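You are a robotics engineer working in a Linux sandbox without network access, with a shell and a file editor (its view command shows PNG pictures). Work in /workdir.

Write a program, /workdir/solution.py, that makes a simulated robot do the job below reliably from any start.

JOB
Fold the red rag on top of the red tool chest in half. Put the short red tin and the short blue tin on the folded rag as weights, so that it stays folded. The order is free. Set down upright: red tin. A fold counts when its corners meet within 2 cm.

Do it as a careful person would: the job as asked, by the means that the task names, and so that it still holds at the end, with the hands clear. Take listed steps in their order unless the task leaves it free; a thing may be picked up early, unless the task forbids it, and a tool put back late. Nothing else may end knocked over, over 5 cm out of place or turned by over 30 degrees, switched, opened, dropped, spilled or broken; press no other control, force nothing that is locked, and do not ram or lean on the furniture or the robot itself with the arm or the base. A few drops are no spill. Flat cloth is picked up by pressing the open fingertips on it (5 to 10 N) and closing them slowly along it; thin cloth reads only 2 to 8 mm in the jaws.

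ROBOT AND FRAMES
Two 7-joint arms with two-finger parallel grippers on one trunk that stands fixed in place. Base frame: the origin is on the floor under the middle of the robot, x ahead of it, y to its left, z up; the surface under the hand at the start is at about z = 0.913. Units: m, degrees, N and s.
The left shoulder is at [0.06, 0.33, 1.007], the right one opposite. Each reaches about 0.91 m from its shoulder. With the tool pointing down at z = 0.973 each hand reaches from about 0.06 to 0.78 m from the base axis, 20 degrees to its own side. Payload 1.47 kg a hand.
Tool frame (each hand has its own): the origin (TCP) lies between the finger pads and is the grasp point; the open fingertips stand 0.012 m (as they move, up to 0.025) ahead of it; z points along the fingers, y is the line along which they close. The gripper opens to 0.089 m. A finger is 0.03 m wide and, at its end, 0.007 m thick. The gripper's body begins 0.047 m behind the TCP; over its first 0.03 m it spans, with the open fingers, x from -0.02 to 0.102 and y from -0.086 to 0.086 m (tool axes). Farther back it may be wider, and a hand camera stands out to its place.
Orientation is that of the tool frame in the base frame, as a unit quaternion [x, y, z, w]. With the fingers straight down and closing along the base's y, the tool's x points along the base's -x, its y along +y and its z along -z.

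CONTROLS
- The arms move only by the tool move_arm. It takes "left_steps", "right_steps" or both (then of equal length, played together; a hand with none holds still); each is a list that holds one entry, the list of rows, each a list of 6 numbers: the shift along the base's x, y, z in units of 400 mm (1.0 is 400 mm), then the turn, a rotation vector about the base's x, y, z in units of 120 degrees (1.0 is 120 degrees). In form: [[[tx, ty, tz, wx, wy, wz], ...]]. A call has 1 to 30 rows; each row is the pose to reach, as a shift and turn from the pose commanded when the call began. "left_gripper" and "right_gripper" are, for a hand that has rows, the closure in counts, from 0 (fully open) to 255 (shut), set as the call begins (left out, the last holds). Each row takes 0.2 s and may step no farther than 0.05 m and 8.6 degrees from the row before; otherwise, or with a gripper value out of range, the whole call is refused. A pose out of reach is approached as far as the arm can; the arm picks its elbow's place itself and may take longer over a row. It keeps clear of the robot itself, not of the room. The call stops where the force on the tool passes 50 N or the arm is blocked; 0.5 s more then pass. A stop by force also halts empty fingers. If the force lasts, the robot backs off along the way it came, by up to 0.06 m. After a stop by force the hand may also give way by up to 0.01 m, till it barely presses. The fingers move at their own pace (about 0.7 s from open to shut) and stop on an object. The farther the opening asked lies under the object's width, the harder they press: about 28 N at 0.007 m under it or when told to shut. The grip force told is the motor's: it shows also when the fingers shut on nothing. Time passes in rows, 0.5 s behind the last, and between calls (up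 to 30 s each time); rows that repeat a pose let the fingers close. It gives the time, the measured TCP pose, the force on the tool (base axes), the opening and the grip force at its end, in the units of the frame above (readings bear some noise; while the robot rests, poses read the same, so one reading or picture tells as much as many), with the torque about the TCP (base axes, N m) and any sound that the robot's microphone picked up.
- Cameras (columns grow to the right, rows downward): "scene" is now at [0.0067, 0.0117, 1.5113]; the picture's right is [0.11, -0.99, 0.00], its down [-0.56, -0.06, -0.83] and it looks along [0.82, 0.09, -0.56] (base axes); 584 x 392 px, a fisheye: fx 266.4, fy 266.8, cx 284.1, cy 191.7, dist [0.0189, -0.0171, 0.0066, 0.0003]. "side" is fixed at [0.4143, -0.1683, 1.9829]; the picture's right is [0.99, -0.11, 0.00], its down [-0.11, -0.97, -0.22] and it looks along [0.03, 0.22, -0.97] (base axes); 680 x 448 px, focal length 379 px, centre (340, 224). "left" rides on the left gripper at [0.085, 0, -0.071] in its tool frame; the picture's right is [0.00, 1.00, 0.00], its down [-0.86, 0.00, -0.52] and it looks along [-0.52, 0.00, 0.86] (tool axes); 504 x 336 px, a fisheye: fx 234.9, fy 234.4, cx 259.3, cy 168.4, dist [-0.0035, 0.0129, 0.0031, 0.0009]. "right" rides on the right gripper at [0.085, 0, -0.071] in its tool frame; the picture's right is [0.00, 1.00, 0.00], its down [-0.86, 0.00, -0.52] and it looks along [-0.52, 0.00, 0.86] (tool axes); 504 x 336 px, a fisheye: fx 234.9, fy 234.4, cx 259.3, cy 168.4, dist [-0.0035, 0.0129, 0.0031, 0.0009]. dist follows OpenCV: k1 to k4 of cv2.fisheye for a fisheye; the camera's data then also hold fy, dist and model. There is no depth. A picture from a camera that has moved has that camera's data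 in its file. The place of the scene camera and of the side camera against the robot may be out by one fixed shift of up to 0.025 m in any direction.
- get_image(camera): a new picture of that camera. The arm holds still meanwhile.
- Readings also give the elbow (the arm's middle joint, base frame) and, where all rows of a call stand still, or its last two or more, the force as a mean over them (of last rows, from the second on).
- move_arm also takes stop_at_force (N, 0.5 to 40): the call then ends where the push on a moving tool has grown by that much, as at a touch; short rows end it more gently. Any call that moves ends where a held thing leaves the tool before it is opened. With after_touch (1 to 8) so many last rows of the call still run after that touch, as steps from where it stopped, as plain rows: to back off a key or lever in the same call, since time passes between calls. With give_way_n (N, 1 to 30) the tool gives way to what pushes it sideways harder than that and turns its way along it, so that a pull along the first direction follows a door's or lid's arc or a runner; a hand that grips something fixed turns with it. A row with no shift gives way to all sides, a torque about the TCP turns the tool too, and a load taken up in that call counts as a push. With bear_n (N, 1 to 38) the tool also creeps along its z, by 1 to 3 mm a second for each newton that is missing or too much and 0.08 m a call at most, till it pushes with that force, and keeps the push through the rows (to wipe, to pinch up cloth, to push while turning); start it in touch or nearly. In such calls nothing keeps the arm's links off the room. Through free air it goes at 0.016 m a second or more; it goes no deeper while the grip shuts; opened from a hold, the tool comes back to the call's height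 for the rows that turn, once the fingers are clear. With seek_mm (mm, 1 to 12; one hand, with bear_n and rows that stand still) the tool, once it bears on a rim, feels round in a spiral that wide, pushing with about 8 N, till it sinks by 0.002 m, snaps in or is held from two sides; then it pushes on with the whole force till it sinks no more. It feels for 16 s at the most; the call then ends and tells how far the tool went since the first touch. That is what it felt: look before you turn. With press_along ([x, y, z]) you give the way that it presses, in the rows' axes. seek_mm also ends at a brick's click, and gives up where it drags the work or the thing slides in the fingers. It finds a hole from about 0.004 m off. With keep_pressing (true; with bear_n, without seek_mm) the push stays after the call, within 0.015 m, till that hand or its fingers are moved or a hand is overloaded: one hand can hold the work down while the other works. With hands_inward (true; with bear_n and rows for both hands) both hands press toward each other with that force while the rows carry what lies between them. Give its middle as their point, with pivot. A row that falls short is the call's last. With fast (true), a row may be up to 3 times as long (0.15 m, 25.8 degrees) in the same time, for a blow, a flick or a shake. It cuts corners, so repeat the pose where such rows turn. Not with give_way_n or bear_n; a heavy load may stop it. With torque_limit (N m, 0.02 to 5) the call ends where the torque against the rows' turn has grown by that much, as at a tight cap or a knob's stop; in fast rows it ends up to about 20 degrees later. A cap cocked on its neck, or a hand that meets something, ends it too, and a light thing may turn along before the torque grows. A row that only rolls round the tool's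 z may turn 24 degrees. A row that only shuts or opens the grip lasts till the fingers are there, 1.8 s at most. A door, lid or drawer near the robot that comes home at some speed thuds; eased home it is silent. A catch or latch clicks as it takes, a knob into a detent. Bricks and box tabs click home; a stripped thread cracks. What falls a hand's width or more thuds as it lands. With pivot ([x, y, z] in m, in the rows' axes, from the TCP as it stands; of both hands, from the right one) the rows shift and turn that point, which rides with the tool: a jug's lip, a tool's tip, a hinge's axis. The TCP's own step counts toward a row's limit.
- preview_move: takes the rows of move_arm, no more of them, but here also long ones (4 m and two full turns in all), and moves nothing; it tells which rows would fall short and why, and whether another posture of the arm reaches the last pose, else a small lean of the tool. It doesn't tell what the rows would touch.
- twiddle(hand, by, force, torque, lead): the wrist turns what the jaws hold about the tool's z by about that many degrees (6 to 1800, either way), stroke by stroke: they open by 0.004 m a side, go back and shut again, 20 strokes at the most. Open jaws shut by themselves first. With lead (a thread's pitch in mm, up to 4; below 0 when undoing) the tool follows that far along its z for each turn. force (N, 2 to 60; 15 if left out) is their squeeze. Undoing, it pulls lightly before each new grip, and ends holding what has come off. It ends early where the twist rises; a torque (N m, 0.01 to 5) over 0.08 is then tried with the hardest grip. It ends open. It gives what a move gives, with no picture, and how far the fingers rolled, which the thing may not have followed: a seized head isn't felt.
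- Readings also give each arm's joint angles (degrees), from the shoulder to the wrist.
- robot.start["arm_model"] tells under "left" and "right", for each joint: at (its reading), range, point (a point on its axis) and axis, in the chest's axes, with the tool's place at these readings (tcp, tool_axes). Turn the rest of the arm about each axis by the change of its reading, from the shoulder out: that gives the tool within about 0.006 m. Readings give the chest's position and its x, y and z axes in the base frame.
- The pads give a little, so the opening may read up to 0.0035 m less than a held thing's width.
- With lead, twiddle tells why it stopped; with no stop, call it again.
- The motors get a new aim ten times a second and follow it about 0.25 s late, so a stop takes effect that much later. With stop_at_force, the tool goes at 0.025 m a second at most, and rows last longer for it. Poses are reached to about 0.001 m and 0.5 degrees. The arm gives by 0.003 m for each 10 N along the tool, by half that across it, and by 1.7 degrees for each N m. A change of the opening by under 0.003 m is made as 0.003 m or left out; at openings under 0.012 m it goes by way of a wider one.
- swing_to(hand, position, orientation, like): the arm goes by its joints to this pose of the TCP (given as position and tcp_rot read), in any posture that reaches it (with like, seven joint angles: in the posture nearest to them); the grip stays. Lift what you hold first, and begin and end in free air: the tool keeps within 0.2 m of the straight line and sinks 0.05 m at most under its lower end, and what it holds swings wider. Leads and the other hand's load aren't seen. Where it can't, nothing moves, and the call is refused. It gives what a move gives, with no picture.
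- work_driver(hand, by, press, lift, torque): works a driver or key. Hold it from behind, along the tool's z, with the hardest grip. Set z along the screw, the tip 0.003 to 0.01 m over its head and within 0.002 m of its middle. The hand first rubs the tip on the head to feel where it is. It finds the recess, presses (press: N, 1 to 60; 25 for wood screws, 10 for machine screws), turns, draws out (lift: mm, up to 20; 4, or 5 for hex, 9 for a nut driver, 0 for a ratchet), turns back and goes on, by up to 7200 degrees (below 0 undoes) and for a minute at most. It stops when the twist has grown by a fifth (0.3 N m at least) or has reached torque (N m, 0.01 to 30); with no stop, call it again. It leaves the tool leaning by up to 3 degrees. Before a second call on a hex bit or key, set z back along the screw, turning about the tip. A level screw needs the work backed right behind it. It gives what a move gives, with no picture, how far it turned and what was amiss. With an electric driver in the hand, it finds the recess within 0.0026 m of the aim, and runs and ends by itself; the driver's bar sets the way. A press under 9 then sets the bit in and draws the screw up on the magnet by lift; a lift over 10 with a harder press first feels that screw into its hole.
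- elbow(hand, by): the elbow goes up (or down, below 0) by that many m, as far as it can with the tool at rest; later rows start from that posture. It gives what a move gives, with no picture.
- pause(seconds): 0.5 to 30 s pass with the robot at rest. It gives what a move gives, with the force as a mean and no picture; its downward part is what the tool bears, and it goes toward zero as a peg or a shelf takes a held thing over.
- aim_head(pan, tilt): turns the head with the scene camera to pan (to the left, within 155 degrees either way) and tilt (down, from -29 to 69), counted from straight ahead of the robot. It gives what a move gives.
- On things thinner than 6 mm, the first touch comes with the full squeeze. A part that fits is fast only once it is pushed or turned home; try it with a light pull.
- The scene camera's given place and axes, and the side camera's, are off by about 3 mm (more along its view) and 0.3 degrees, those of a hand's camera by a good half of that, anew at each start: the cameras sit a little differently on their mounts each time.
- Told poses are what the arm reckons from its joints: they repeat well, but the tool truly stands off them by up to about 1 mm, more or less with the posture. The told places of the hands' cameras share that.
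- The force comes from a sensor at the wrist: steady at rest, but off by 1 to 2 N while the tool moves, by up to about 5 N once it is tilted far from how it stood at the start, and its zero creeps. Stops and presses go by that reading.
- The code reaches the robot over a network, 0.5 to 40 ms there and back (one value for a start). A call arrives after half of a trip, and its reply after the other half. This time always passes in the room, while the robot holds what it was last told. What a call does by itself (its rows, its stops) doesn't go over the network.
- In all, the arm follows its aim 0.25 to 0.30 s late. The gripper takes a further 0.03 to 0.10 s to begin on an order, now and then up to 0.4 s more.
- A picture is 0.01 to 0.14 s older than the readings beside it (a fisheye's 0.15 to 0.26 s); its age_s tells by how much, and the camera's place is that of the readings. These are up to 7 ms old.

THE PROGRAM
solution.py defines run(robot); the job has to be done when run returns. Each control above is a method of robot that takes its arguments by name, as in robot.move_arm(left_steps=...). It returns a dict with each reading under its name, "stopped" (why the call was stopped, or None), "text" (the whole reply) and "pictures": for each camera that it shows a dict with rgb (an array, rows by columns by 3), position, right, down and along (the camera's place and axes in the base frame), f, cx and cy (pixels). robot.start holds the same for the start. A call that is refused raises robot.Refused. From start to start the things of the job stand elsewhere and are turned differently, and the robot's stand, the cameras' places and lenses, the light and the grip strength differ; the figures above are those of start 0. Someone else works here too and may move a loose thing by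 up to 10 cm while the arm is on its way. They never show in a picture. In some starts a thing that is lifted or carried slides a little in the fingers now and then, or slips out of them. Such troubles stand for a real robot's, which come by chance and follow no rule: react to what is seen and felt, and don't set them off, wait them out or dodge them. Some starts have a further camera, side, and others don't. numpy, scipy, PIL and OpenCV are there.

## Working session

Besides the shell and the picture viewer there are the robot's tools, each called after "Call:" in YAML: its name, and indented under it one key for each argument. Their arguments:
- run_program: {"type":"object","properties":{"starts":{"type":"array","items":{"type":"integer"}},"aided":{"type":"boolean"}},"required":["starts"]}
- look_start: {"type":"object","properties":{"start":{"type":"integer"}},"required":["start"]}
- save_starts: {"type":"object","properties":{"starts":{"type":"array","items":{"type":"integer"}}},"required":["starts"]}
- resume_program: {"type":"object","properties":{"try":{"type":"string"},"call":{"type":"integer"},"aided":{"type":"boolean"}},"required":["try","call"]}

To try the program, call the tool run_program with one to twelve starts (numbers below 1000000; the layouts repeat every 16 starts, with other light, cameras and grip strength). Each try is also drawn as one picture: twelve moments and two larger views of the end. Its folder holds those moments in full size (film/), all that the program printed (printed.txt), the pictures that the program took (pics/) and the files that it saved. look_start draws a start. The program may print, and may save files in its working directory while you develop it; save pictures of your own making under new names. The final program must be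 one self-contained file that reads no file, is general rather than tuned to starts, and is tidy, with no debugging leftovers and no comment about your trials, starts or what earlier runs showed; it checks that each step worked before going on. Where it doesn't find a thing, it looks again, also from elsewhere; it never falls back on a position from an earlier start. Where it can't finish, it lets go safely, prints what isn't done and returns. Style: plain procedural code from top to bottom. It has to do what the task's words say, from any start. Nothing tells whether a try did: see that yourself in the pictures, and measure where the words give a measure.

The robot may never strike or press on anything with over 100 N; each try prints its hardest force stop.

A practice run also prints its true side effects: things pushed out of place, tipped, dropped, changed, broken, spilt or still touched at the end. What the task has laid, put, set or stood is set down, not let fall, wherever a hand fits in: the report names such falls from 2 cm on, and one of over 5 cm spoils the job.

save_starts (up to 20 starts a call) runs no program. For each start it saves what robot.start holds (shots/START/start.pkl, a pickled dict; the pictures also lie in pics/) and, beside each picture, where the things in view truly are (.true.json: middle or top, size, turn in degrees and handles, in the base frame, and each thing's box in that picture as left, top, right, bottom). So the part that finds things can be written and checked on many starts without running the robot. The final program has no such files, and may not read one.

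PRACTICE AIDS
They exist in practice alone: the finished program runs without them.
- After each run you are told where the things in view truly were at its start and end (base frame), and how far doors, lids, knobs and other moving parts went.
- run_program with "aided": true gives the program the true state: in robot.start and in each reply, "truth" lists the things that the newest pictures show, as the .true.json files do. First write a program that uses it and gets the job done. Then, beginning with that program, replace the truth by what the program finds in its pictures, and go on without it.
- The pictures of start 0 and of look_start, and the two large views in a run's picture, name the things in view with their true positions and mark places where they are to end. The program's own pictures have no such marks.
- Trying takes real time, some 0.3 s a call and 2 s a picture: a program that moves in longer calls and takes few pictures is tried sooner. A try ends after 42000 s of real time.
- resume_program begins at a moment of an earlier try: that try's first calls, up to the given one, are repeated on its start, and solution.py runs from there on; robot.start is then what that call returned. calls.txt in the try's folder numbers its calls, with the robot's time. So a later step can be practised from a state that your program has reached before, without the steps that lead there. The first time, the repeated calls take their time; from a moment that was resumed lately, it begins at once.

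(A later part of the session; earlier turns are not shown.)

View /workdir/runs/037_start2010/film.png

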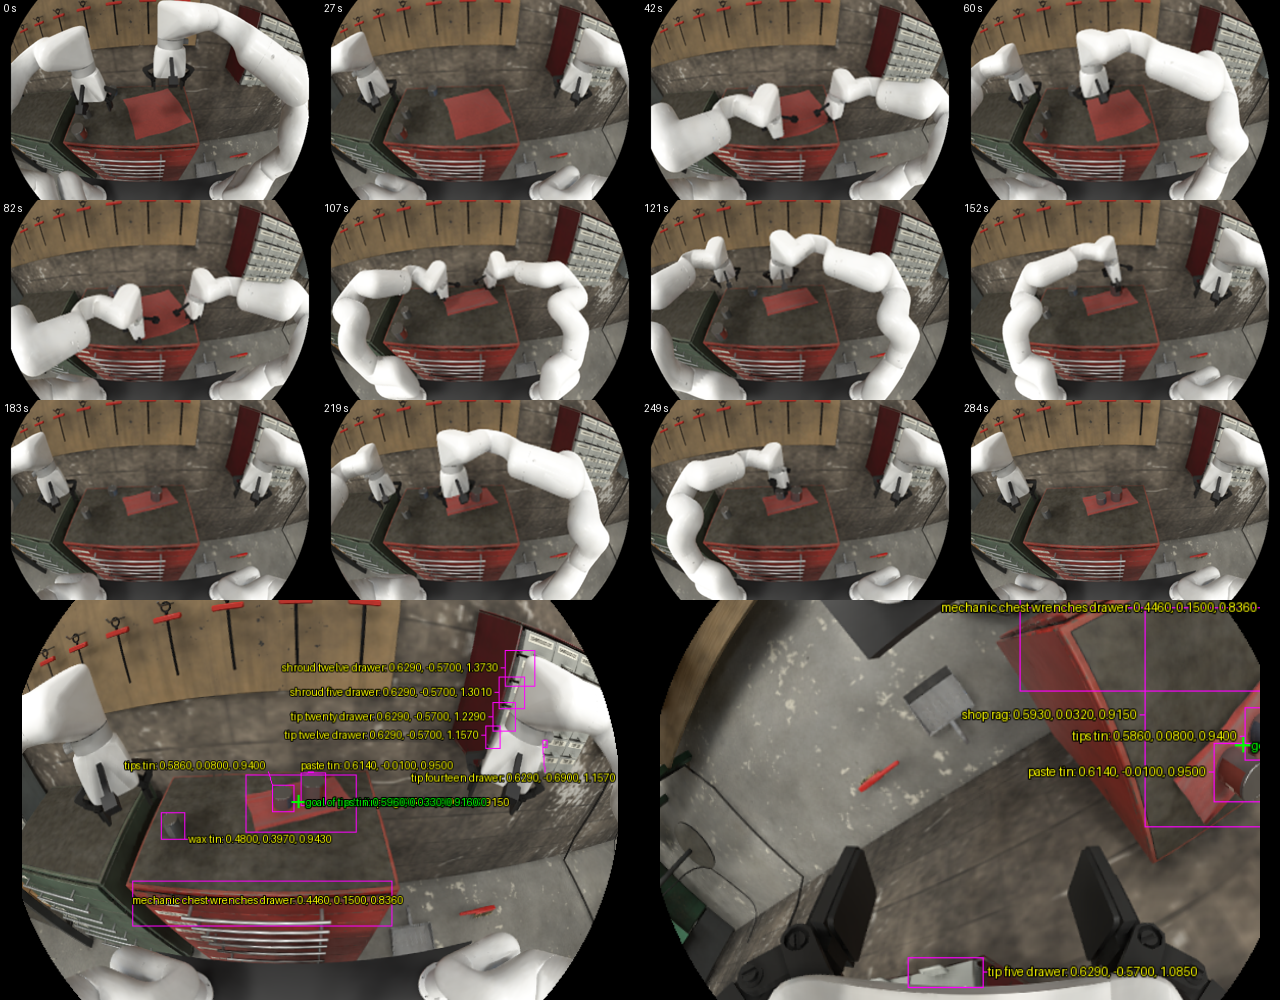

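```bash
cd /workdir && ls src; wc -l src/*; sed -n 1,470p solution.py
```

```text
a_head.py
b_pictures.py
c_rag.py
d_tins.py
e_arms.py
f_look.py
g_fold.py
h_carry.py
i_run.py
   63 src/a_head.py
   97 src/b_pictures.py
   84 src/c_rag.py
  134 src/d_tins.py
  180 src/e_arms.py
   67 src/f_look.py
   82 src/g_fold.py
  127 src/h_carry.py
   76 src/i_run.py
  910 total
"""Fold the red rag on the red tool chest in half and weigh it down with the red and the blue tin."""
from contextlib import suppress
from types import SimpleNamespace

import cv2
import numpy as np
from scipy import ndimage
from scipy.spatial.transform import Rotation

X, Y, Z = np.eye(3)
HANDS = ("left", "right")
SIDE = {"left": 1, "right": -1}
SHOULDER = {hand: np.array([0.06, SIDE[hand] * 0.33, 1.007]) for hand in HANDS}
PARKED = {hand: np.array([0.33, SIDE[hand] * 0.36, 1.17, SIDE[hand] * 35, 0, 0]) for hand in HANDS}
PARKED_JOINTS = [0, -35, 0, 114, 0, 101, -150]
DOWN = Rotation.from_quat([0, 1, 0, 0])
OPEN = 0.089
WRIST = 0.247                           # from the TCP back to the wrist's axis
UPPER_ARM, FOREARM = 0.298, 0.351

TOP_Z = 0.913                           # height of the chest's top
TOP_HALF = np.array([0.222, 0.352])     # half depth and half width of its red border
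TIN_SIZE = {"red": (0.034, 0.070), "blue": (0.029, 0.050), "grey": (0.024, 0.060)}   # radius, height
RED_LABEL = ((-0.41, 0.41, 110, 0.0), (-0.37, -0.17, 62, 0.3),       # field and lines of print: from, to (in
             (-0.14, 0.19, 50, 0.85), (0.21, 0.34, 38, 0.55))        # tin heights), half angle, paleness
CLOTH = 0.002                           # thickness of the rag
WEIGHTS = ("red", "blue")
WALL = 0.03                             # room between the chest's back edge and the wall
WALL_TOOLS = (0.36, 0.04)               # tools on the wall hang down to this height over the top, and this far in
PINCH = 0.033                           # opening that sets one finger on the rag's edge and one beside it
INSET = 0.007                           # the fingers pinch this far in from the rag's side: its corner is well held
FLAP = 0.016                            # a released corner comes to lie this far beyond the fingertips
STROKES = (((0.026, 0), (0.032, -0.005)),           # ways (onward, up) by which the opened hands' rear fingers lay
           ((0.032, -0.004), (0.042, -0.004)))      # the released corners over; each ends in a press
HOVER = 0.085                           # the hand waits this far above a grip
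CARRY = 0.044                           # carrying height: a tin that slips gets free and is not dragged along
MARGINS = (0.004, -0.002)               # room asked beyond the hand's generous outline: usually, and in a tight spot
STEPS = 30                              # moves and retries before giving up


class Setback(Exception):
    """A step did not work; the job goes on from a fresh look."""


def unit(v):
    return v / (np.linalg.norm(v, axis=-1, keepdims=True) + 1e-12)


def heading(degrees):
    a = np.radians(degrees)
    return np.stack([np.cos(a), np.sin(a), np.zeros_like(a)], -1)


def bearing(v):
    return np.degrees(np.arctan2(v[..., 1], v[..., 0]))


def flat_distance(a, b):
    return np.linalg.norm((a - b)[..., :2], axis=-1)


def grid(*ranges):
    return np.stack(np.meshgrid(*ranges, indexing="ij"), -1).reshape(-1, len(ranges))


# ---------------------------------------------------------------- pictures

def project(view, points):
    """Pixels at which the view shows points of the base frame."""
    c = (points - view.position) @ view.axes.T
    across = np.hypot(c[..., 0], c[..., 1]) + 1e-9
    if view.dist is None:
        scale = 1 / np.maximum(c[..., 2], 1e-6)
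    else:
        angle = np.arctan2(across, c[..., 2])
        scale = angle * np.polyval([*view.dist[::-1], 1], angle * angle) / across
    return view.centre + view.focal * c[..., :2] * scale[..., None]


def sample(image, pixels, smooth=True):
    """Values of an image at any array of pixels; zero outside of it."""
    flat = pixels.reshape(-1, 2).astype(np.float32)
    rows = np.pad(flat, ((0, -len(flat) % 1024), (0, 0))).reshape(-1, 1024, 2)
    values = cv2.remap(image, rows, None, cv2.INTER_LINEAR if smooth else cv2.INTER_NEAREST)
    return values.reshape(-1, *image.shape[2:])[:len(flat)].reshape(pixels.shape[:-1] + image.shape[2:])


def tip_reach(gap):
    """How far the fingertips stand ahead of the TCP; they swing forward as they shut."""
    return np.sqrt(0.055 ** 2 - (gap / 2 - 0.009) ** 2) - 0.030


def finger_boxes(gap):
    """Pads and links of both fingers as (x, y, z) spans in the tool frame."""
    g, tip = gap / 2, tip_reach(gap)
    one = [((-0.016, 0.016), (g, g + 0.008), (tip - 0.020, tip)),
           ((-0.016, 0.016), (g, g + 0.014), (tip - 0.040, tip - 0.020)),
           ((-0.016, 0.016), (g, g + 0.034), (tip - 0.066, tip - 0.040))]
    return one + [(x, (-y[1], -y[0]), z) for x, y, z in one]


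def make_view(picture, camera, readings):
    """A picture with its geometry, the pixels free of the fingers, its edge field and its redness."""
    rgb = np.asarray(picture["rgb"], np.float32)
    view = SimpleNamespace(
        position=np.array(picture["position"]),
        axes=np.array([picture["right"], picture["down"], picture["along"]]),
        focal=np.array([picture["f"], picture.get("fy", picture["f"])]),
        centre=np.array([picture["cx"], picture["cy"]]) - 0.5,
        dist=picture["dist"] if picture.get("model") == "fisheye" else None,
        rgb=rgb)

    dark, _ = ndimage.label(cv2.blur(rgb.max(2), (5, 5)) < 14)
    hidden = np.isin(dark, [k for k in dark[[0, 0, -1, -1], [0, -1, 0, -1]] if k]).astype(np.uint8)
    for hand in HANDS:
        turn = Rotation.from_quat(readings[hand + "_tcp_rot"])
        body = ((-0.04, 0.04), (-0.07, 0.07), (-0.09, -0.066)) if hand == camera else \
               ((-0.04, 0.11), (-0.05, 0.05), (-0.25, -0.047))
        for box in finger_boxes(readings[hand + "_finger_gap"]) + [body]:
            points = turn.apply(grid(*[np.linspace(*span, 5) for span in box])) + readings[hand + "_position"]
            points = points[unit(points - view.position) @ view.axes[2] > 0.1]
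            if len(points):
                cv2.fillConvexPoly(hidden, cv2.convexHull(project(view, points).round().astype(np.int32)), 1)
    view.free = cv2.erode(1 - hidden, np.ones((9, 9), np.uint8), borderValue=0).astype(np.float32)

    # Edge field: the direction of the gradient, doubled, with a length that saturates above the grain.
    log = np.log(rgb + 20)
    layers = [(log.mean(2), 1.0, 1.0), (log[..., 2] - log[..., 1], 1.6, 3.0), (log[..., 0] - log[..., 1], 1.6, 1.5)]
    gx, gy = (np.stack([gain * ndimage.gaussian_filter(layer, blur, order=order) for layer, blur, gain in layers])
              for order in ((0, 1), (1, 0)))
    power = (gx * gx + gy * gy).sum(0)
    floor = 3 * np.median(power[view.free > 0]) + 0.3 * ndimage.gaussian_filter(power, 3)
    view.edges = np.dstack([(gx * gx - gy * gy).sum(0) / (power + floor), 2 * (gx * gy).sum(0) / (power + floor),
                            np.ones_like(power)]) * view.free[..., None]

    # Redness: 1 on red things whatever their shade, a half on their outline, 0 on the grey mat.
    excess = ndimage.gaussian_filter(rgb[..., 0] - 1.1 * rgb[..., 1], 0.7)
    view.redness = np.clip(excess / np.maximum(ndimage.maximum_filter(excess, 7), 24), 0, 1)
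    return view


def edge_support(view, points, spans):
    """For short pieces of outline: pixels of matching edge along each, and pixels of each that are in sight."""
    pixels = project(view, points)
    du, dv = np.moveaxis(project(view, points + 0.1 * spans) - pixels, -1, 0) * 10
    length = np.hypot(du, dv) + 1e-9
    field = sample(view.edges, pixels)
    return (field[..., 0] * (dv * dv - du * du) - field[..., 1] * 2 * du * dv) / length, field[..., 2] * length


def climb(score, start, steps, rounds=3):
    """Local maximum of a score that rates many parameter rows at once, on ever finer grids."""
    offsets = grid(*[[0, -s, s] for s in steps])
    best = np.array(start, float)
    for level in range(rounds):
        for _ in range(6):
            trials = best + offsets / 2 ** level
            values = score(trials)
            best = trials[values.argmax()]
            if values.argmax() == 0:
                break
    return best, values.max()


# ---------------------------------------------------------------- finding the chest and the rag

def redness_at(views, points):
    """Redness at points, near views counting most; NaN where no view shows them."""
    total, weight = np.zeros((2, *points.shape[:-1]))
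    for view in views:
        pixels = project(view, points)
        share = sample(view.free, pixels) / np.linalg.norm(points - view.position, axis=-1) ** 6
        total += share * sample(view.redness, pixels)
        weight += share
    return total / np.where(weight > 0, weight, np.nan)


def patch(centre, yaw, half, step):
    """Level lattice of points round a centre."""
    a, b = (np.arange(-h, h, step) for h in half)
    return centre + a[:, None, None] * heading(yaw) + b[:, None] * heading(yaw + 90)


def find_top(views):
    """Centre and turn of the chest's top, from the red border round its grey mat."""
    step = 0.003
    points = patch(np.array([0.55, 0, TOP_Z]), 0, (0.5, 0.85), step)
    redness = np.nan_to_num(redness_at(views, points)).astype(np.float32)
    offsets = patch(np.zeros(3), 0, TOP_HALF + 0.11, step)
    best = None
    for yaw in np.arange(-20, 20.1, 1):
        outside = np.maximum(np.abs(offsets @ heading(yaw)) - TOP_HALF[0],
                             np.abs(offsets @ heading(yaw + 90)) - TOP_HALF[1])
        border, mat = np.abs(outside) < 0.003, np.abs(outside + 0.012) < 0.005
        match = cv2.matchTemplate(redness, np.float32(border / border.sum() - mat / mat.sum()), cv2.TM_CCORR)
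        if best is None or match.max() > best.score:
            corner = points[np.unravel_index(match.argmax(), match.shape)]
            best = SimpleNamespace(centre=corner - offsets[0, 0], yaw=yaw, score=match.max())
    return best if best.score > 0.2 else None


def on_top(top, points):
    """Coordinates on the chest's top: toward its back, toward its left."""
    return (points - top.centre) @ heading(np.array([top.yaw, top.yaw + 90])).T


def red_outline(views, centre, yaw, half, step):
    """The edge points in sight and the area of the largest broad red patch in a level rectangle."""
    points = patch(centre, yaw, half, step)
    redness = redness_at(views, points)
    disc = cv2.getStructuringElement(cv2.MORPH_ELLIPSE, (2 * round(0.005 / step) + 1,) * 2)
    red = cv2.morphologyEx(np.uint8(redness > 0.5), cv2.MORPH_OPEN, disc)
    contours, _ = cv2.findContours(red, cv2.RETR_EXTERNAL, cv2.CHAIN_APPROX_NONE)
    if not contours:
        return np.zeros((0, 3)), 0
    contour = max(contours, key=cv2.contourArea)
    columns, rows = contour[:, 0].T
    unseen = ndimage.binary_dilation(np.isnan(redness), iterations=2, border_value=1)
    return points[rows, columns][~unseen[rows, columns]], cv2.contourArea(contour) * step ** 2


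def find_rag(views, top):
    """The four corners of the rag's outline, anticlockwise, and its area."""
    outline, area = red_outline(views, top.centre + CLOTH * Z, top.yaw, TOP_HALF - 0.003, 0.001)
    if area < 0.02 or len(outline) < 100:
        return None
    yaw = cv2.minAreaRect(np.float32(outline[:, :2] * 1000))[2]
    corners = outline[(outline @ heading(yaw + 45 + 90 * np.arange(4)).T).argmax(0)]
    return SimpleNamespace(corners=corners, area=area)


def sharpen_corner(view, guess, sides):
    """A corner of the rag from close by, where lines fitted to its two edges cross; sides point along these."""
    outline, _ = red_outline([view], guess, 0, (0.055, 0.055), 0.0005)
    if len(outline) < 40:
        return None
    local = (outline - guess) @ np.transpose(sides)
    corner = local[local.sum(1).argmin()]
    for _ in range(2):
        lines = []
        for k in (0, 1):
            along, across = (local - corner)[:, k], (local - corner)[:, 1 - k]
            near = (along > 0.005) & (along < 0.03) & (np.abs(across) < 0.5 * along)
            if near.sum() < 16:
                return None
            lines.append(np.polyfit(along[near], across[near], 1))
        corner = corner + np.linalg.solve([[-lines[0][0], 1], [1, -lines[1][0]]], [lines[0][1], lines[1][1]])
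    return guess + corner @ sides


# ---------------------------------------------------------------- finding the tins

def outline_score(views, centres, axes, radius, height, pieces=32):
    """How well the outlines of cylinders lie on edges of the views: 0 by chance, up to 1."""
    first = unit(np.cross(axes, np.where(np.abs(axes[:, 2:]) > 0.9, X, Z)))
    second = np.cross(axes, first)
    angles = np.arange(pieces)[:, None] * 2 * np.pi / pieces
    radial = first[:, None] * np.cos(angles) + second[:, None] * np.sin(angles)
    around = np.cross(axes[:, None], radial) * 2 * np.pi * radius / pieces
    levels = (np.arange(pieces // 4)[:, None] + 0.5) / (pieces // 4) - 0.5
    support, seen = np.zeros((2, len(centres)))
    for view in views:
        eye = view.position - centres
        along = (eye * axes).sum(1, keepdims=True)
        facing = (radial * eye[:, None]).sum(2) > radius
        parts = [((centres + end * height / 2 * axes)[:, None] + radius * radial, around,
                  facing | (end * along > height / 2)) for end in (1, -1)]
        out = eye - along * axes
        cosine = radius / np.maximum(np.linalg.norm(out, axis=1, keepdims=True), radius)
        for flank in (1, -1):
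            normal = unit(out) * cosine + flank * np.cross(axes, unit(out)) * np.sqrt(1 - cosine ** 2)
            parts.append(((centres + radius * normal)[:, None] + height * levels * axes[:, None],
                          axes[:, None] * height / len(levels), cosine < 1))
        for points, spans, shown in parts:
            matching, length = edge_support(view, points, spans)
            support += (matching * shown).sum(1)
            seen += (length * shown).sum(1)
    return support / (seen + 60)


def fit_tins(views, name, guesses, count):
    """The best few fits of a tin, from guesses (x, y) for standing or (x, y, turn) for lying."""
    radius, height = TIN_SIZE[name]
    lying = guesses.shape[1] == 3
    rest = TOP_Z + (radius if lying else height / 2)

    def axes(rows):
        return heading(rows[:, 3]) if lying else np.tile(Z, (len(rows), 1))

    def score(rows, pieces=32):
        return outline_score(views, rows[:, :3], axes(rows), radius, height, pieces) - ((rows[:, 2] - rest) / 0.03) ** 2

    rows = np.insert(guesses, 2, rest, axis=1)
    coarse = np.concatenate([score(part, 16) for part in np.array_split(rows, len(rows) // 2000 + 1)])
    fits = []
    for _ in range(count):
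        seed = rows[coarse.argmax()]
        coarse[flat_distance(rows[:, :3], seed[:3]) < 0.008] = -1
        best, value = climb(score, seed, [0.002, 0.002, 0.002, 5][:len(seed)])
        fits.append(SimpleNamespace(name=name, radius=radius, height=height, lying=lying, score=value,
                                    centre=np.array([*best[:2], rest]), axis=axes(best[None])[0]))
    return sorted(fits, key=lambda tin: -tin.score)


def tin_surface(tin, levels, pieces):
    """Points and normals on a tin's side, level by level from its foot to its lid."""
    first = unit(np.cross(tin.axis, Z if tin.lying else X))
    angles = np.arange(pieces)[:, None] * 2 * np.pi / pieces
    normals = first * np.cos(angles) + np.cross(tin.axis, first) * np.sin(angles)
    heights = np.linspace(-0.5, 0.5, levels)[:, None, None] * tin.height
    return tin.centre + heights * tin.axis + tin.radius * normals, normals


def unroll(view, tin):
    """Colours of a tin's side, and how squarely the view shows each point."""
    points, normals = tin_surface(tin, 71, 120)
    pixels = project(view, points)
    facing = (unit(view.position - points) * normals).sum(-1)
    return sample(view.rgb, pixels) + 5, np.clip(facing - 0.25, 0, 1) * sample(view.free, pixels)


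def label_share(views, tin):
    """Share of a tin's side, as far as it is in sight, that has the colour by which it is named."""
    rgb, weight = (np.array(part)[:, 10:-10] for part in zip(*[unroll(view, tin) for view in views]))
    r, g, b = np.moveaxis(rgb, -1, 0)
    red, blue = r > 1.6 * g, (b > 1.2 * r) & (b > 1.08 * g)
    return (weight * {"red": red, "blue": blue, "grey": 0.15 * ~(red | blue)}[tin.name]).sum() / (weight.sum() + 1e-9)


def lid_evidence(view, tin):
    """Above 0 where the red label reads the right way up along the tin's axis, below 0 where upside down."""
    rgb, weight = unroll(view, tin)
    if weight.sum() < 100 or label_share([view], tin) < 0.08:
        return 0
    weight /= weight.sum()
    paleness = np.clip(rgb[..., 1] / rgb[..., 0], 0, 1)
    paleness -= (weight * paleness).sum()
    heights, angles = np.linspace(-0.5, 0.5, 71)[:, None], np.abs(np.arange(-180, 180, 3))
    label = np.ones_like(weight)
    for low, high, half_angle, value in RED_LABEL:
        label[(heights > low) & (heights < high) & (angles < half_angle)] = value
    label = ndimage.gaussian_filter(label, 1.2)

    def best_match(pattern):
        trials = np.array([np.roll(pattern, shift, (0, 1)) for shift in grid(range(-5, 6), range(120))])
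        trials -= (weight * trials).sum((1, 2), keepdims=True)
        spread = np.sqrt((weight * trials ** 2).sum((1, 2)) * (weight * paleness ** 2).sum())
        return ((weight * trials * paleness).sum((1, 2)) / (spread + 0.01)).max()

    return best_match(label) - best_match(label[::-1])


def refit_tin(views, tin):
    """The best fit close to where a tin was last seen, with its lid end kept."""
    near = np.arange(-0.012, 0.0121, 0.003)
    turns = [bearing(tin.axis) + np.array([-10, 0, 10])] if tin.lying else []
    fit = fit_tins(views, tin.name, grid(tin.centre[0] + near, tin.centre[1] + near, *turns), 2)[0]
    fit.axis = fit.axis * np.sign(fit.axis @ tin.axis)
    return fit


def find_tins(views, top):
    """Search the whole top for the tins: standing first, and lying for a weight that was not found so."""
    standing = patch(top.centre, top.yaw, TOP_HALF - 0.005, 0.005)[..., :2].reshape(-1, 2)
    lying = np.array([[*spot, turn] for spot in standing for turn in range(90, 270, 15)])
    tins = {}
    for guesses, names, enough in ((standing, TIN_SIZE, 0.37), (lying, WEIGHTS, 0.44)):
        fits = [tin for name in names if name not in tins for tin in fit_tins(views, name, guesses, 6)]
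        for tin in fits:
            tin.score += 0.3 * min(label_share(views, tin), 0.3)
        for tin in sorted(fits, key=lambda tin: -tin.score):
            apart = all(flat_distance(tin.centre, other.centre) > 0.045 for other in tins.values())
            if tin.name not in tins and apart and tin.score > enough:
                tins[tin.name] = tin
    return tins


def blank_out(view, tins):
    """Take the tins out of what the view shows of the top."""
    for tin in tins:
        points = tin_surface(tin, 2, 24)[0].reshape(-1, 3)
        if unit(tin.centre - view.position) @ view.axes[2] > 0.2:
            pixels = project(view, tin.centre + 1.12 * (points - tin.centre))
            cv2.fillConvexPoly(view.free, cv2.convexHull(pixels.round().astype(np.int32)), 0)


# ---------------------------------------------------------------- moving the arms
# A pose is (x, y, z, yaw, lean, roll). At zero angles the fingers point down and the camera is on the robot's side;
# lean tips the fingers toward the yaw's heading and roll to its left. Yaw is not wrapped: it follows the wrist.

def axes_of(poses):
    """The tool's axes, as columns, at any array of poses."""
    turns = Rotation.from_euler("ZYX", poses[..., 3:].reshape(-1, 3) * [1, -1, 1], degrees=True) * DOWN
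    return turns.as_matrix().reshape(*poses.shape[:-1], 3, 3)


def pointing_at(point, distance, yaw, lean=0, roll=0):
    """The pose that has a point this far ahead of its TCP."""
    pose = np.array([*point, yaw, lean, roll], float)
    return shifted(pose, -distance * axes_of(pose)[:, 2])


def shifted(poses, shifts):
    return poses + np.concatenate([shifts, np.zeros_like(shifts)], -1)


def wrist_yaw(hand, point, twist):
    """The yaw of a hand at a point when its wrist is this far, 0 to 360 degrees, from its first stop."""
    return bearing(point - SHOULDER[hand]) + SIDE[hand] * twist


def nearest_turn(yaw, reference):
    return yaw + 360 * np.round((reference - yaw) / 360)


def pose_of(job, hand):
    position = np.array(job.now[hand + "_position"])
    yaw, pitch, roll = (Rotation.from_quat(job.now[hand + "_tcp_rot"]) * DOWN.inv()).as_euler("ZYX", degrees=True)
    yaw = nearest_turn(yaw, wrist_yaw(hand, position, job.now[hand + "_joint angles"][6] + 180))
    return np.array([*position, yaw, -pitch, roll])


def steps_to(job, hand, poses):
    """Poses as the rows of a call."""
    here = pose_of(job, hand)
    turns = Rotation.from_matrix(axes_of(poses) @ axes_of(here).T).as_rotvec(degrees=True)
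    for k in range(1, len(turns)):
        if np.linalg.norm(turns[k] - turns[k - 1]) > 180:
            turns[k] -= 360 * unit(turns[k])
    return {hand + "_steps": [np.hstack([(poses[:, :3] - here[:3]) / 0.4, turns / 120]).tolist()]}


def play(job, rows, gap=None, **options):
    """Run rows of poses for one or both hands; returns why they were stopped, or None."""
    count = len(next(iter(rows.values())))
    for part in np.array_split(np.arange(count), -(-count // 30)):
        for hand in rows:
            options.update(steps_to(job, hand, rows[hand][part]))
            if gap is not None:
                options[hand + "_gripper"] = int(round(255 * (1 - gap / OPEN)))
        reply = job.robot.move_arm(**options)
        job.now.update(reply)
        stopped = reply["stopped"] or next((key for key in reply if "out of reach" in key), None)
        if stopped:
            return stopped
    return None


def glide(job, paths, speed=0.2, **options):
    """Go through waypoints, easing in and out; returns why the move was stopped, or None."""
    tracks = {hand: np.vstack([pose_of(job, hand), path]) for hand, path in paths.items()}
    legs = np.diff(list(tracks.values()), axis=1)
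    rows = np.maximum(np.linalg.norm(legs[..., :3], axis=-1) / (0.2 * speed), np.abs(legs[..., 3:]).sum(-1) / 7.5)
    clock = np.cumsum([0, *rows.max(0) + 1e-6])
    pace = np.array([0.4, 0.8, *np.ones(int(clock[-1])), 0.8, 0.4, 0])
    times = np.cumsum(pace) / pace.sum() * clock[-1]
    return play(job, {hand: np.transpose([np.interp(times, clock, column) for column in track.T])
                      for hand, track in tracks.items()}, **options)


def move(job, paths, speed=0.2, **options):
    """Go through waypoints where nothing should be in the way."""
    stopped = glide(job, paths, speed, **options)
    if stopped:
        raise Setback(f"a move was stopped: {stopped}")


def hold_still(job, hands, rows, **options):
    return play(job, {hand: np.tile(pose_of(job, hand), (rows, 1)) for hand in hands}, **options)
```

```bash
cd /workdir && sed -n 471,926p solution.py
```

```text
def can_follow(job, hand, path):
    """Whether the arm could go through these waypoints from where it is."""
    track = np.vstack([pose_of(job, hand), path])
    clock = np.cumsum([0, *np.linalg.norm(np.diff(track, axis=0) * [1, 1, 1, 0.003, 0.003, 0.003], axis=1) + 1e-6])
    times = np.union1d(clock, np.linspace(0, clock[-1], 31 - len(path)))[1:]
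    rows = np.transpose([np.interp(times, clock, column) for column in track.T])
    return not any("fall short" in key for key in job.robot.preview_move(**steps_to(job, hand, rows)))


def reach_margin(hand, poses):
    """How much farther the arm could stretch at these poses."""
    ahead = axes_of(poses)[..., 2]
    wrist = poses[..., :3] - WRIST * ahead - SHOULDER[hand]
    return 0.64 - np.hypot((wrist * ahead).sum(-1), np.linalg.norm(np.cross(wrist, ahead), axis=-1) - 0.076)


def wrist_bend(hand, poses):
    """The angle between the tool and the forearm's axis with the elbow up; where it is small the wrist may flip."""
    ahead = axes_of(poses)[..., 2]
    wrist = poses[..., :3] - WRIST * ahead - SHOULDER[hand]
    span = np.linalg.norm(wrist, axis=-1)
    spread = np.arccos(np.clip((FOREARM ** 2 + span ** 2 - UPPER_ARM ** 2) / (2 * FOREARM * span), -1, 1))
    rise = np.arcsin(wrist[..., 2] / span) - spread - np.radians(13)
    cosine = np.cos(rise) * (heading(bearing(wrist)) * ahead).sum(-1) + np.sin(rise) * ahead[..., 2]
    return np.degrees(np.arccos(np.clip(cosine, -1, 1)))


def hand_points(gap):
    """Points all over the fingers, the gripper's body, its camera and the wrist, in the tool frame."""
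    boxes = [(box, 0.016) for box in finger_boxes(gap)] + [
        (((-0.022, 0.022), (-gap / 2 - 0.042, gap / 2 + 0.042), (-0.077, -0.047)), 0.03),
        (((0.068, 0.104), (-0.015, 0.015), (-0.10, -0.062)), 0.04),
        (((-0.06, 0.04), (-0.05, 0.05), (-0.15, -0.08)), 0.05),
        (((-0.034, 0.034), (-0.034, 0.034), (-0.29, -0.15)), 0.036)]
    return np.vstack([grid(*[np.linspace(a, b, int(np.ceil((b - a) / step)) + 1) for a, b in box])
                      for box, step in boxes])


def riding_on(poses, points):
    """Where points of the tool frame are at each pose."""
    return poses[..., None, :3] + points @ np.swapaxes(axes_of(poses), -1, -2)


def distance_to(tin, points):
    offset = points - tin.centre
    return np.maximum(np.abs(offset @ tin.axis) - tin.height / 2,
                      np.linalg.norm(np.cross(offset, tin.axis), axis=-1) - tin.radius)


def room_at(job, hand, poses, points, but=None):
    """Least room that points of the tool frame have at each pose; a stretched arm or a straight wrist lessens it."""
    points = riding_on(poses, points)
    height, to_back = points[..., 2] - TOP_Z, TOP_HALF[0] - on_top(job.top, points)[..., 0]
    rooms = [height + 0.005, to_back + WALL, np.maximum(WALL_TOOLS[0] - height, to_back - WALL_TOOLS[1])]
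    rooms += [distance_to(tin, points) for tin in job.tins.values() if tin.name != but]
    return np.min([np.min(rooms, axis=(0, -1)), reach_margin(hand, poses), 0.002 * (wrist_bend(hand, poses) - 35)], 0)


def way_to(job, hand, pose):
    """Waypoints to a pose for an empty hand, bowed toward the robot as far as it takes to have room."""
    here, points = pose_of(job, hand), hand_points(OPEN)
    shares = np.linspace(0, 1, 13)[1:, None]
    ways = [shifted(here + shares * (pose - here), -bow * np.sin(np.pi * shares) * X) for bow in (0, 0.04, 0.08, 0.12)]
    return max(ways, key=lambda way: min(room_at(job, hand, way[:-1], points).min(), 0.02))


def travel(job, ways, gap=OPEN):
    """Take empty hands through free air, then lift any elbow that has sunk sideways toward the furniture."""
    move(job, ways, gap=gap)
    for hand in ways:
        wrist = riding_on(pose_of(job, hand), -WRIST * Z[None])[0]
        sideways = unit(np.cross(Z, wrist - SHOULDER[hand]))
        if abs((job.now[hand + "_elbow"] - SHOULDER[hand]) @ sideways) > 0.11:
            job.now.update(job.robot.elbow(hand=hand, by=0.3))


def unwind(job, hand):
    """Swing an arm whose joints have wound up into its parked posture, where there is a safe way."""
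    if np.abs(np.subtract(job.now[hand + "_joint angles"], PARKED_JOINTS)).max() > 45:
        with suppress(job.robot.Refused):
            job.now.update(job.robot.swing_to(
                hand=hand, position=PARKED[hand][:3].tolist(), like=PARKED_JOINTS,
                orientation=Rotation.from_matrix(axes_of(PARKED[hand])).as_quat().tolist()))


def park(job):
    """Bring both hands back in front of the robot, as far as their joints allow."""
    for _ in range(3):
        stopped = glide(job, {hand: way_to(job, hand, PARKED[hand]) for hand in HANDS}, gap=OPEN)
        if stopped and "out of reach" not in stopped:
            raise Setback(f"the way back was blocked: {stopped}")
        for hand in HANDS:
            unwind(job, hand)
        if not stopped:
            return


# ---------------------------------------------------------------- looking

def look(job, camera):
    return make_view(job.robot.get_image(camera=camera)["pictures"][camera], camera, job.now)


def locate_chest(job):
    """Find the chest's top with the hands' cameras, failing that from higher up and with the head's."""
    job.top = find_top([look(job, hand) for hand in HANDS])
    for pan in (0, 25, -25):
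        if job.top is None:
            move(job, {hand: shifted(PARKED[hand], 0.06 * Z + (0.003 * pan - 0.15 * SIDE[hand]) * Y) for hand in HANDS})
            job.now.update(job.robot.aim_head(pan=pan, tilt=50))
            job.top = find_top([look(job, hand) for hand in HANDS]) or find_top([look(job, "scene")])
    if job.top is None:
        raise Setback("the red tool chest was not found")


def survey_pose(job, hand, back, left, twist, lean):
    """A pose for looking at one spot of the hand's half of the top, drawn back from the wall where that is near."""
    spot = job.top.centre + back * heading(job.top.yaw) + (left + 0.16 * SIDE[hand]) * heading(job.top.yaw + 90)
    pose = pointing_at(spot, 0.19, wrist_yaw(hand, spot, twist), lean if back > 0 else 0)
    while room_at(job, hand, pose, hand_points(OPEN)) < 0.015 and pose[0] > 0.3:
        pose = shifted(pose, -0.01 * X)
    return pose


def survey(job):
    """Pass both cameras over the whole top and note the tins and the rag; look from other sides if one is missing."""
    park(job)
    for twist, lean in ((25, 20), (70, 10), (170, -15)):
        views = []
        for back, left in ((-0.11, 0.09), (0.11, 0.09), (0.11, -0.09), (-0.11, -0.09)):
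            travel(job, {hand: survey_pose(job, hand, back, left, twist, lean) for hand in HANDS})
            views += [look(job, hand) for hand in HANDS]
        job.tins = find_tins(views, job.top)
        for view in views:
            blank_out(view, job.tins.values())
        job.rag = find_rag(views, job.top)
        unseen = [f"the {name} tin" for name in WEIGHTS if name not in job.tins] + ["the rag"] * (job.rag is None)
        park(job)
        if not unseen:
            return
    raise Setback(" and ".join(unseen) + " could not be found")


def look_at_tin(job, hand, tin, yaw):
    """A slanting view of a tin from one side, or None where the hand cannot get there."""
    for lean in (35, 25, 15):
        way = way_to(job, hand, pointing_at(tin.centre, 0.10, yaw, lean))
        if room_at(job, hand, way, hand_points(OPEN)).min() > 0.01 and can_follow(job, hand, way):
            travel(job, {hand: way})
            return look(job, hand)
    return None


def find_lid_end(job, tin):
    """Look at the red tin's label from all round until its print tells which end is the lid."""
    evidence = 0
    for hand in sorted(HANDS, key=lambda hand: flat_distance(SHOULDER[hand], tin.centre)):
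        for yaw in wrist_yaw(hand, tin.centre, np.arange(20, 350, 45)):
            view = look_at_tin(job, hand, tin, yaw) if abs(evidence) < 0.02 else None
            if view:
                evidence += lid_evidence(view, refit_tin([view], tin))
        park(job)
    if evidence < -0.002:
        tin.axis = -tin.axis


# ---------------------------------------------------------------- folding

def plan_fold(rag):
    """For each hand, the near corner that it takes, the far corner that it goes to and the way to the other hand."""
    corners = np.roll(rag.corners, -np.argmin((rag.corners + np.roll(rag.corners, -1, 0))[:, 0]), 0)
    onward = unit(corners[2] + corners[3] - corners[0] - corners[1])
    fold = SimpleNamespace(near=dict(zip(HANDS, corners[[0, 1]])), far=dict(zip(HANDS, corners[[3, 2]])), lean=20,
                           onward=onward, inward={hand: SIDE[hand] * np.cross(onward, Z) for hand in HANDS})
    while fold.lean < 35 and min(reach_margin(*item).min() for item in stroking_poses(fold, STROKES).items()) < 0.01:
        fold.lean += 5
    return fold


def fold_poses(fold, shares, shifts=0 * Z):
    """Both hands' poses at these shares of the way: over a ridge that keeps the cloth slack, leaning ever more."""
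    poses = {}
    for hand in HANDS:
        start, end = fold.near[hand] + 0.0065 * fold.onward, fold.far[hand] - FLAP * fold.onward + 0.02 * Z
        tips = [start + s * (end - start) + min(0.25 * s, 0.3 * (1 - s), 0.11) * Z for s in shares]
        poses[hand] = shifted(np.array([
            pointing_at(tip + INSET * fold.inward[hand], tip_reach(0.01), bearing(fold.onward) + 90 * SIDE[hand],
                        roll=-fold.lean * SIDE[hand] * s) for tip, s in zip(tips, shares)]), shifts)
    return poses


def stroking_poses(fold, stroke):
    """Both hands' poses at offsets (onward, up) from where they let the corners go."""
    return fold_poses(fold, [1], np.reshape(stroke, (-1, 2)) @ [fold.onward, Z])


def hinders_fold(job, tin):
    fold = plan_fold(job.rag)
    poses = np.vstack([*fold_poses(fold, np.linspace(0, 1, 21)).values(), *stroking_poses(fold, STROKES).values()])
    room = distance_to(tin, riding_on(poses, hand_points(PINCH))).min()
    return room < 0.006 or inside_rag(job.rag, tin.centre) > -tin.radius - 0.005


def measure_corners(job, fold, corners, onto_rag, tolerance=0.03):
    """Bring a pair of corners up to date with the hands' cameras; returns how many were about where expected."""
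    found = 0
    for hand in HANDS:
        view = look(job, hand)
        blank_out(view, job.tins.values())
        corner = sharpen_corner(view, corners[hand], [onto_rag, fold.inward[hand]])
        if corner is not None and flat_distance(corner, corners[hand]) < tolerance:
            corners[hand] = corner
            found += 1
    return found


def fold_rag(job):
    """Pinch up the two near corners, lay them on the two far ones and press them flat."""
    fold = plan_fold(job.rag)

    def pinched():
        return min(job.now[hand + "_finger_gap"] for hand in HANDS) > 0.0008

    travel(job, fold_poses(fold, [0], 0.09 * Z))
    if measure_corners(job, fold, fold.near, fold.onward) < 2:
        raise Setback("the rag is no longer where it was")
    move(job, fold_poses(fold, [0], 0.005 * Z), gap=PINCH, stop_at_force=8)
    hold_still(job, HANDS, 8, bear_n=7)
    hold_still(job, HANDS, 8, bear_n=7, gap=0)
    if not pinched():
        move(job, fold_poses(fold, [0], 0.005 * Z))
        raise Setback("a corner of the rag was missed")

    # The lower layer creeps over the mat, so its corners are measured again shortly before the end.
    shares = np.linspace(0.05, 0.8, 16)
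    stopped = glide(job, fold_poses(fold, shares), 0.06)
    if stopped or not pinched() or not measure_corners(job, fold, fold.far, -fold.onward):
        reached = flat_distance(fold_poses(fold, shares)["left"], pose_of(job, "left")).argmin()
        move(job, fold_poses(fold, shares[reached::-1]), 0.06)
        raise Setback("the rag slipped while it was folded and has been laid back")
    move(job, fold_poses(fold, [0.9, 1]), 0.06)
    hold_still(job, HANDS, 3, gap=0.022)
    for stroke in STROKES:
        glide(job, stroking_poses(fold, stroke), 0.025, stop_at_force=12)
        hold_still(job, HANDS, 8, bear_n=6, press_along=[0, 0, -1])
    move(job, stroking_poses(fold, [(0.042, 0.02), (0.005, 0.08)]), 0.04)
    pressed = {hand: fold.far[hand] + 0.012 * fold.onward for hand in HANDS}
    job.fold_is_off = measure_corners(job, fold, pressed, -fold.onward, tolerance=0.025) < 2


# ---------------------------------------------------------------- moving the tins

def inside_rag(rag, point):
    """How far a point lies inside the rag's outline; below 0 outside of it."""
    return cv2.pointPolygonTest(np.float32(rag.corners[:, :2]), (float(point[0]), float(point[1])), True)


def placed(tin, spot, axis):
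    """The tin as it would rest on a spot with its lid this way."""
    lying = abs(axis[2]) < 0.5
    centre = spot + (tin.radius if lying else tin.height / 2) * Z
    return SimpleNamespace(**{**vars(tin), "centre": centre, "axis": axis, "lying": lying})


def spots_on_rag(job, tin):
    """Places on the middle line of the folded rag: on its right half, or on the half that the other weight leaves."""
    corners = job.rag.corners
    along = unit(max(corners[1:3] - corners[:2] + corners[2:] - corners[[3, 0]], key=np.linalg.norm))
    middle = corners.mean(0) + CLOTH * Z
    taken = [other.centre for other in job.tins.values() if other is not tin and inside_rag(job.rag, other.centre) > 0]
    along *= -np.sign(along @ (taken[0] - middle if taken else Y))
    spots = [middle + offset * along for offset in (0.047, 0.06, 0.09)]
    return [spot for spot in spots if all(flat_distance(spot, centre) > 0.08 for centre in taken)]


def free_spots(job, tin):
    """The roomiest places on the bare top, away from where the tin is now."""
    spots = patch(job.top.centre, job.top.yaw, TOP_HALF, 0.03).reshape(-1, 3)
    rooms = [(TOP_HALF - np.abs(on_top(job.top, spots))).min(1), [-inside_rag(job.rag, spot) for spot in spots],
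             2 * flat_distance(spots, tin.centre)]
    rooms += [flat_distance(spots, other.centre) - other.radius for other in job.tins.values() if other is not tin]
    room = np.min(rooms, 0)
    return [spots[k] for k in np.argsort(-room)[:4] if room[k] > 0.055]


def opening_for(tin):
    return min(OPEN, 2 * tin.radius + 0.022)


def grips(job, hand, tin, margin):
    """Poses that hold a tin across its round side, the room each has, and the tin's axis in the tool frame."""
    if tin.lying:
        yaws = nearest_turn(bearing(tin.axis) + np.array([0, 180]), wrist_yaw(hand, tin.centre, 180))
    else:
        yaws = wrist_yaw(hand, tin.centre, np.arange(15, 346, 10))
    poses = np.array([pointing_at(tin.centre, 0.008, yaw, lean) for yaw in yaws for lean in range(-65, 36, 5)])
    toward_hand = -np.clip(2 * axes_of(poses)[..., 2] @ tin.axis, -1, 1)[:, None] * tin.axis
    poses = shifted(poses, (tin.height / 2 - 0.016) * toward_hand)
    points = hand_points(opening_for(tin))
    room = np.minimum(*[room_at(job, hand, shifted(poses, lift * Z), points, tin.name) for lift in (0, HOVER)])
    return poses[room > margin], room[room > margin], tin.axis @ axes_of(poses)[room > margin]


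def low_path(job, hand, tin, pick, place, margin):
    """Waypoints that carry the tin low over the top, round or else over what is in the way."""
    rims = (tin_surface(tin, 2, 16)[0].reshape(-1, 3) - pick[:3]) @ axes_of(pick)
    points = np.vstack([hand_points(2 * tin.radius), rims])
    shares = np.linspace(0, 1, 17)[:, None]
    lifts = np.arange(CARRY, 0.13, 0.015)
    best, least = None, np.inf
    for bow in (0, 0.04, -0.04, 0.08, -0.08, 0.12, -0.12):
        aside = bow * np.sin(np.pi * shares) * unit(np.cross(Z, place[:3] - pick[:3]))
        level = shifted(pick + shares * (place - pick), aside)
        clear = np.array([room_at(job, hand, shifted(level, lift * Z), points, tin.name) for lift in lifts])
        lift = ndimage.maximum_filter1d(lifts[np.minimum(clear, 0.014).argmax(0)], 3)
        path = shifted(level, lift[:, None] * Z)
        room = room_at(job, hand, path, points, tin.name).min()
        cost = lift.mean() + 0.05 * abs(bow) - 3 * min(room, 0.014)
        if room > margin - 0.001 and cost < least and (np.abs(on_top(job.top, path[:, :3])) < TOP_HALF).all():
            best, least = path, cost
    return best


def plan_transfer(job, tin, goals, margin):
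    """The roomiest way for one hand to take a tin to one of the goals; None if none has this margin of room."""
    options = []
    for hand in HANDS:
        picks, pick_room, pick_hold = grips(job, hand, tin, margin)
        repeats = np.zeros(len(picks))
        for tried in job.tried_grips:
            repeats += (np.abs(picks - tried) < [0.02, 0.02, 0.02, 25, 12, 1]).all(1)
        for rank, goal in enumerate(goals if len(picks) else []):
            places, place_room, place_hold = grips(job, hand, goal, margin)
            for i, k in np.argwhere(pick_hold @ place_hold.T > 0.999):
                room = min(pick_room[i], 0.02) + min(place_room[k], 0.02)
                effort = abs(picks[i, 4]) + abs(places[k, 4]) + 0.2 * abs(picks[i, 3] - places[k, 3]) + 30 * rank
                options.append(SimpleNamespace(tin=tin, hand=hand, pick=picks[i], place=places[k],
                                               merit=room - 0.00005 * effort - 0.006 * repeats[i]))
    refused = []
    for plan in sorted(options, key=lambda plan: -plan.merit):
        angles = np.concatenate([plan.pick[3:5], plan.place[3:5]]) * [1, 5, 1, 5]
        if len(refused) < 25 and all(np.abs(angles - other).max() > 22 for other in refused):
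            way = way_to(job, plan.hand, shifted(plan.pick, HOVER * Z))
            path = low_path(job, plan.hand, tin, plan.pick, plan.place, margin)
            if path is not None and can_follow(job, plan.hand, [*way, plan.pick, *path[::2], plan.place]):
                return SimpleNamespace(**vars(plan), way=way, path=path)
            refused.append(angles)
    return None


def transfer(job, plan):
    """Pick a tin up, carry it and set it down by touch."""
    hand, tin = plan.hand, plan.tin

    def check_grip():
        if abs(job.now[hand + "_finger_gap"] - 2 * tin.radius) > 0.006:
            raise Setback(f"the {tin.name} tin is not in the fingers")

    job.tried_grips.append(plan.pick)
    travel(job, {hand: plan.way}, opening_for(tin))
    if not can_follow(job, hand, [plan.pick, *plan.path, plan.place]):
        raise Setback(f"the arm cannot carry the {tin.name} tin from this posture")
    seen = refit_tin([look(job, hand)], tin)
    if seen.score < 0.24 or flat_distance(seen.centre, tin.centre) > 0.016:
        raise Setback(f"the {tin.name} tin is no longer where it was")
    move(job, {hand: shifted(plan.pick, seen.centre - tin.centre)}, stop_at_force=5)
    job.unsettled.add(tin.name)
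    hold_still(job, [hand], 5, gap=2 * tin.radius - 0.012)
    check_grip()
    move(job, {hand: plan.path}, 0.05 if tin.lying else 0.1)
    check_grip()
    if not glide(job, {hand: shifted(plan.place, -0.012 * Z)}, 0.015, stop_at_force=4):
        raise Setback(f"the {tin.name} tin did not touch down")
    check_grip()
    job.unsettled.remove(tin.name)
    hold_still(job, [hand], 4, gap=opening_for(tin))
    move(job, {hand: shifted(plan.place, HOVER * Z)}, 0.08)


# ---------------------------------------------------------------- the job

def is_folded(rag):
    sides = np.sort(flat_distance(rag.corners, np.roll(rag.corners, 1, 0)))
    return sides[1] < 0.6 * sides[2]


def is_spread(rag):
    sides = flat_distance(rag.corners, np.roll(rag.corners, 1, 0))
    return sides.min() > 0.85 * sides.max()


def is_weight(job, tin):
    """Whether a tin was set down, not let slip, and stands upright with its whole foot on the rag."""
    return tin.name not in job.unsettled and tin.axis[2] > 0.9 and inside_rag(job.rag, tin.centre) > tin.radius


def move_a_tin(job, tins, onto_rag):
    """Make the best transfer there is: onto the rag, else upright onto the bare top, else lying for a new grip."""
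    stages = [lambda tin: [placed(tin, spot, Z) for spot in spots_on_rag(job, tin)],
              lambda tin: [placed(tin, spot, Z) for spot in free_spots(job, tin)],
              lambda tin: [placed(tin, spot, heading(yaw)) for spot in free_spots(job, tin) for yaw in (210, 130)]]
    for margin in MARGINS:
        for goals in stages[0 if onto_rag else 1:]:
            plans = [plan for plan in (plan_transfer(job, tin, goals(tin), margin) for tin in tins) if plan]
            if plans:
                return transfer(job, max(plans, key=lambda plan: plan.merit))
    raise Setback("there is no safe way to move the " + " or the ".join(tin.name for tin in tins) + " tin")


def let_go(job):
    """Lower what a hand still holds until it rests, open the fingers and lift the hands clear."""
    for hand in HANDS:
        pose, gap = pose_of(job, hand), job.now[hand + "_finger_gap"]
        if job.now[hand + "_grip_force"] > 5 and gap > 0.0008:
            glide(job, {hand: shifted(pose, (TOP_Z + 0.032 - pose[2]) * Z)}, 0.02, stop_at_force=4)
        hold_still(job, [hand], 4, gap=min(OPEN, gap + 0.03))
    for hand in HANDS:
        pose = pose_of(job, hand)
        glide(job, {hand: shifted(pose, max(0, TOP_Z + 0.125 - pose[2]) * Z)}, 0.08)


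def run(robot):
    job = SimpleNamespace(robot=robot, now=dict(robot.start), top=None, rag=None, tins={},
                          unsettled=set(), tried_grips=[], fold_is_off=False)
    undone = ["fold the rag"] + [f"put the {name} tin on the rag" for name in WEIGHTS]
    lid_in_doubt = False
    for steps_left in range(STEPS, -1, -1):
        try:
            if job.top is None:
                locate_chest(job)
            survey(job)
            folded, red = is_folded(job.rag), job.tins["red"]
            lid_in_doubt = lid_in_doubt or red.lying
            if folded and lid_in_doubt:
                find_lid_end(job, red)
                lid_in_doubt = red.axis[2] < 0.9
            loose = [job.tins[name] for name in WEIGHTS if not (folded and is_weight(job, job.tins[name]))]
            undone = ["fold the rag"] * (not folded) + [f"put the {tin.name} tin on the rag" for tin in loose]
            if not undone or not steps_left:
                break
            in_the_way = [tin for tin in loose if hinders_fold(job, tin)]
            if folded:
                move_a_tin(job, loose, onto_rag=True)
            elif not is_spread(job.rag):
                raise Setback("the rag is neither spread out nor folded in half")
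            elif in_the_way:
                move_a_tin(job, in_the_way, onto_rag=False)
            else:
                fold_rag(job)
        except (Setback, robot.Refused) as trouble:
            print("Setback:", trouble)
            let_go(job)
    glide(job, PARKED)
    undone += ["make the rag's corners meet within 2 cm"] * job.fold_is_off
    print("Not done: " + ", ".join(undone) if undone else "Done: the rag is folded and both tins stand on it.")
```

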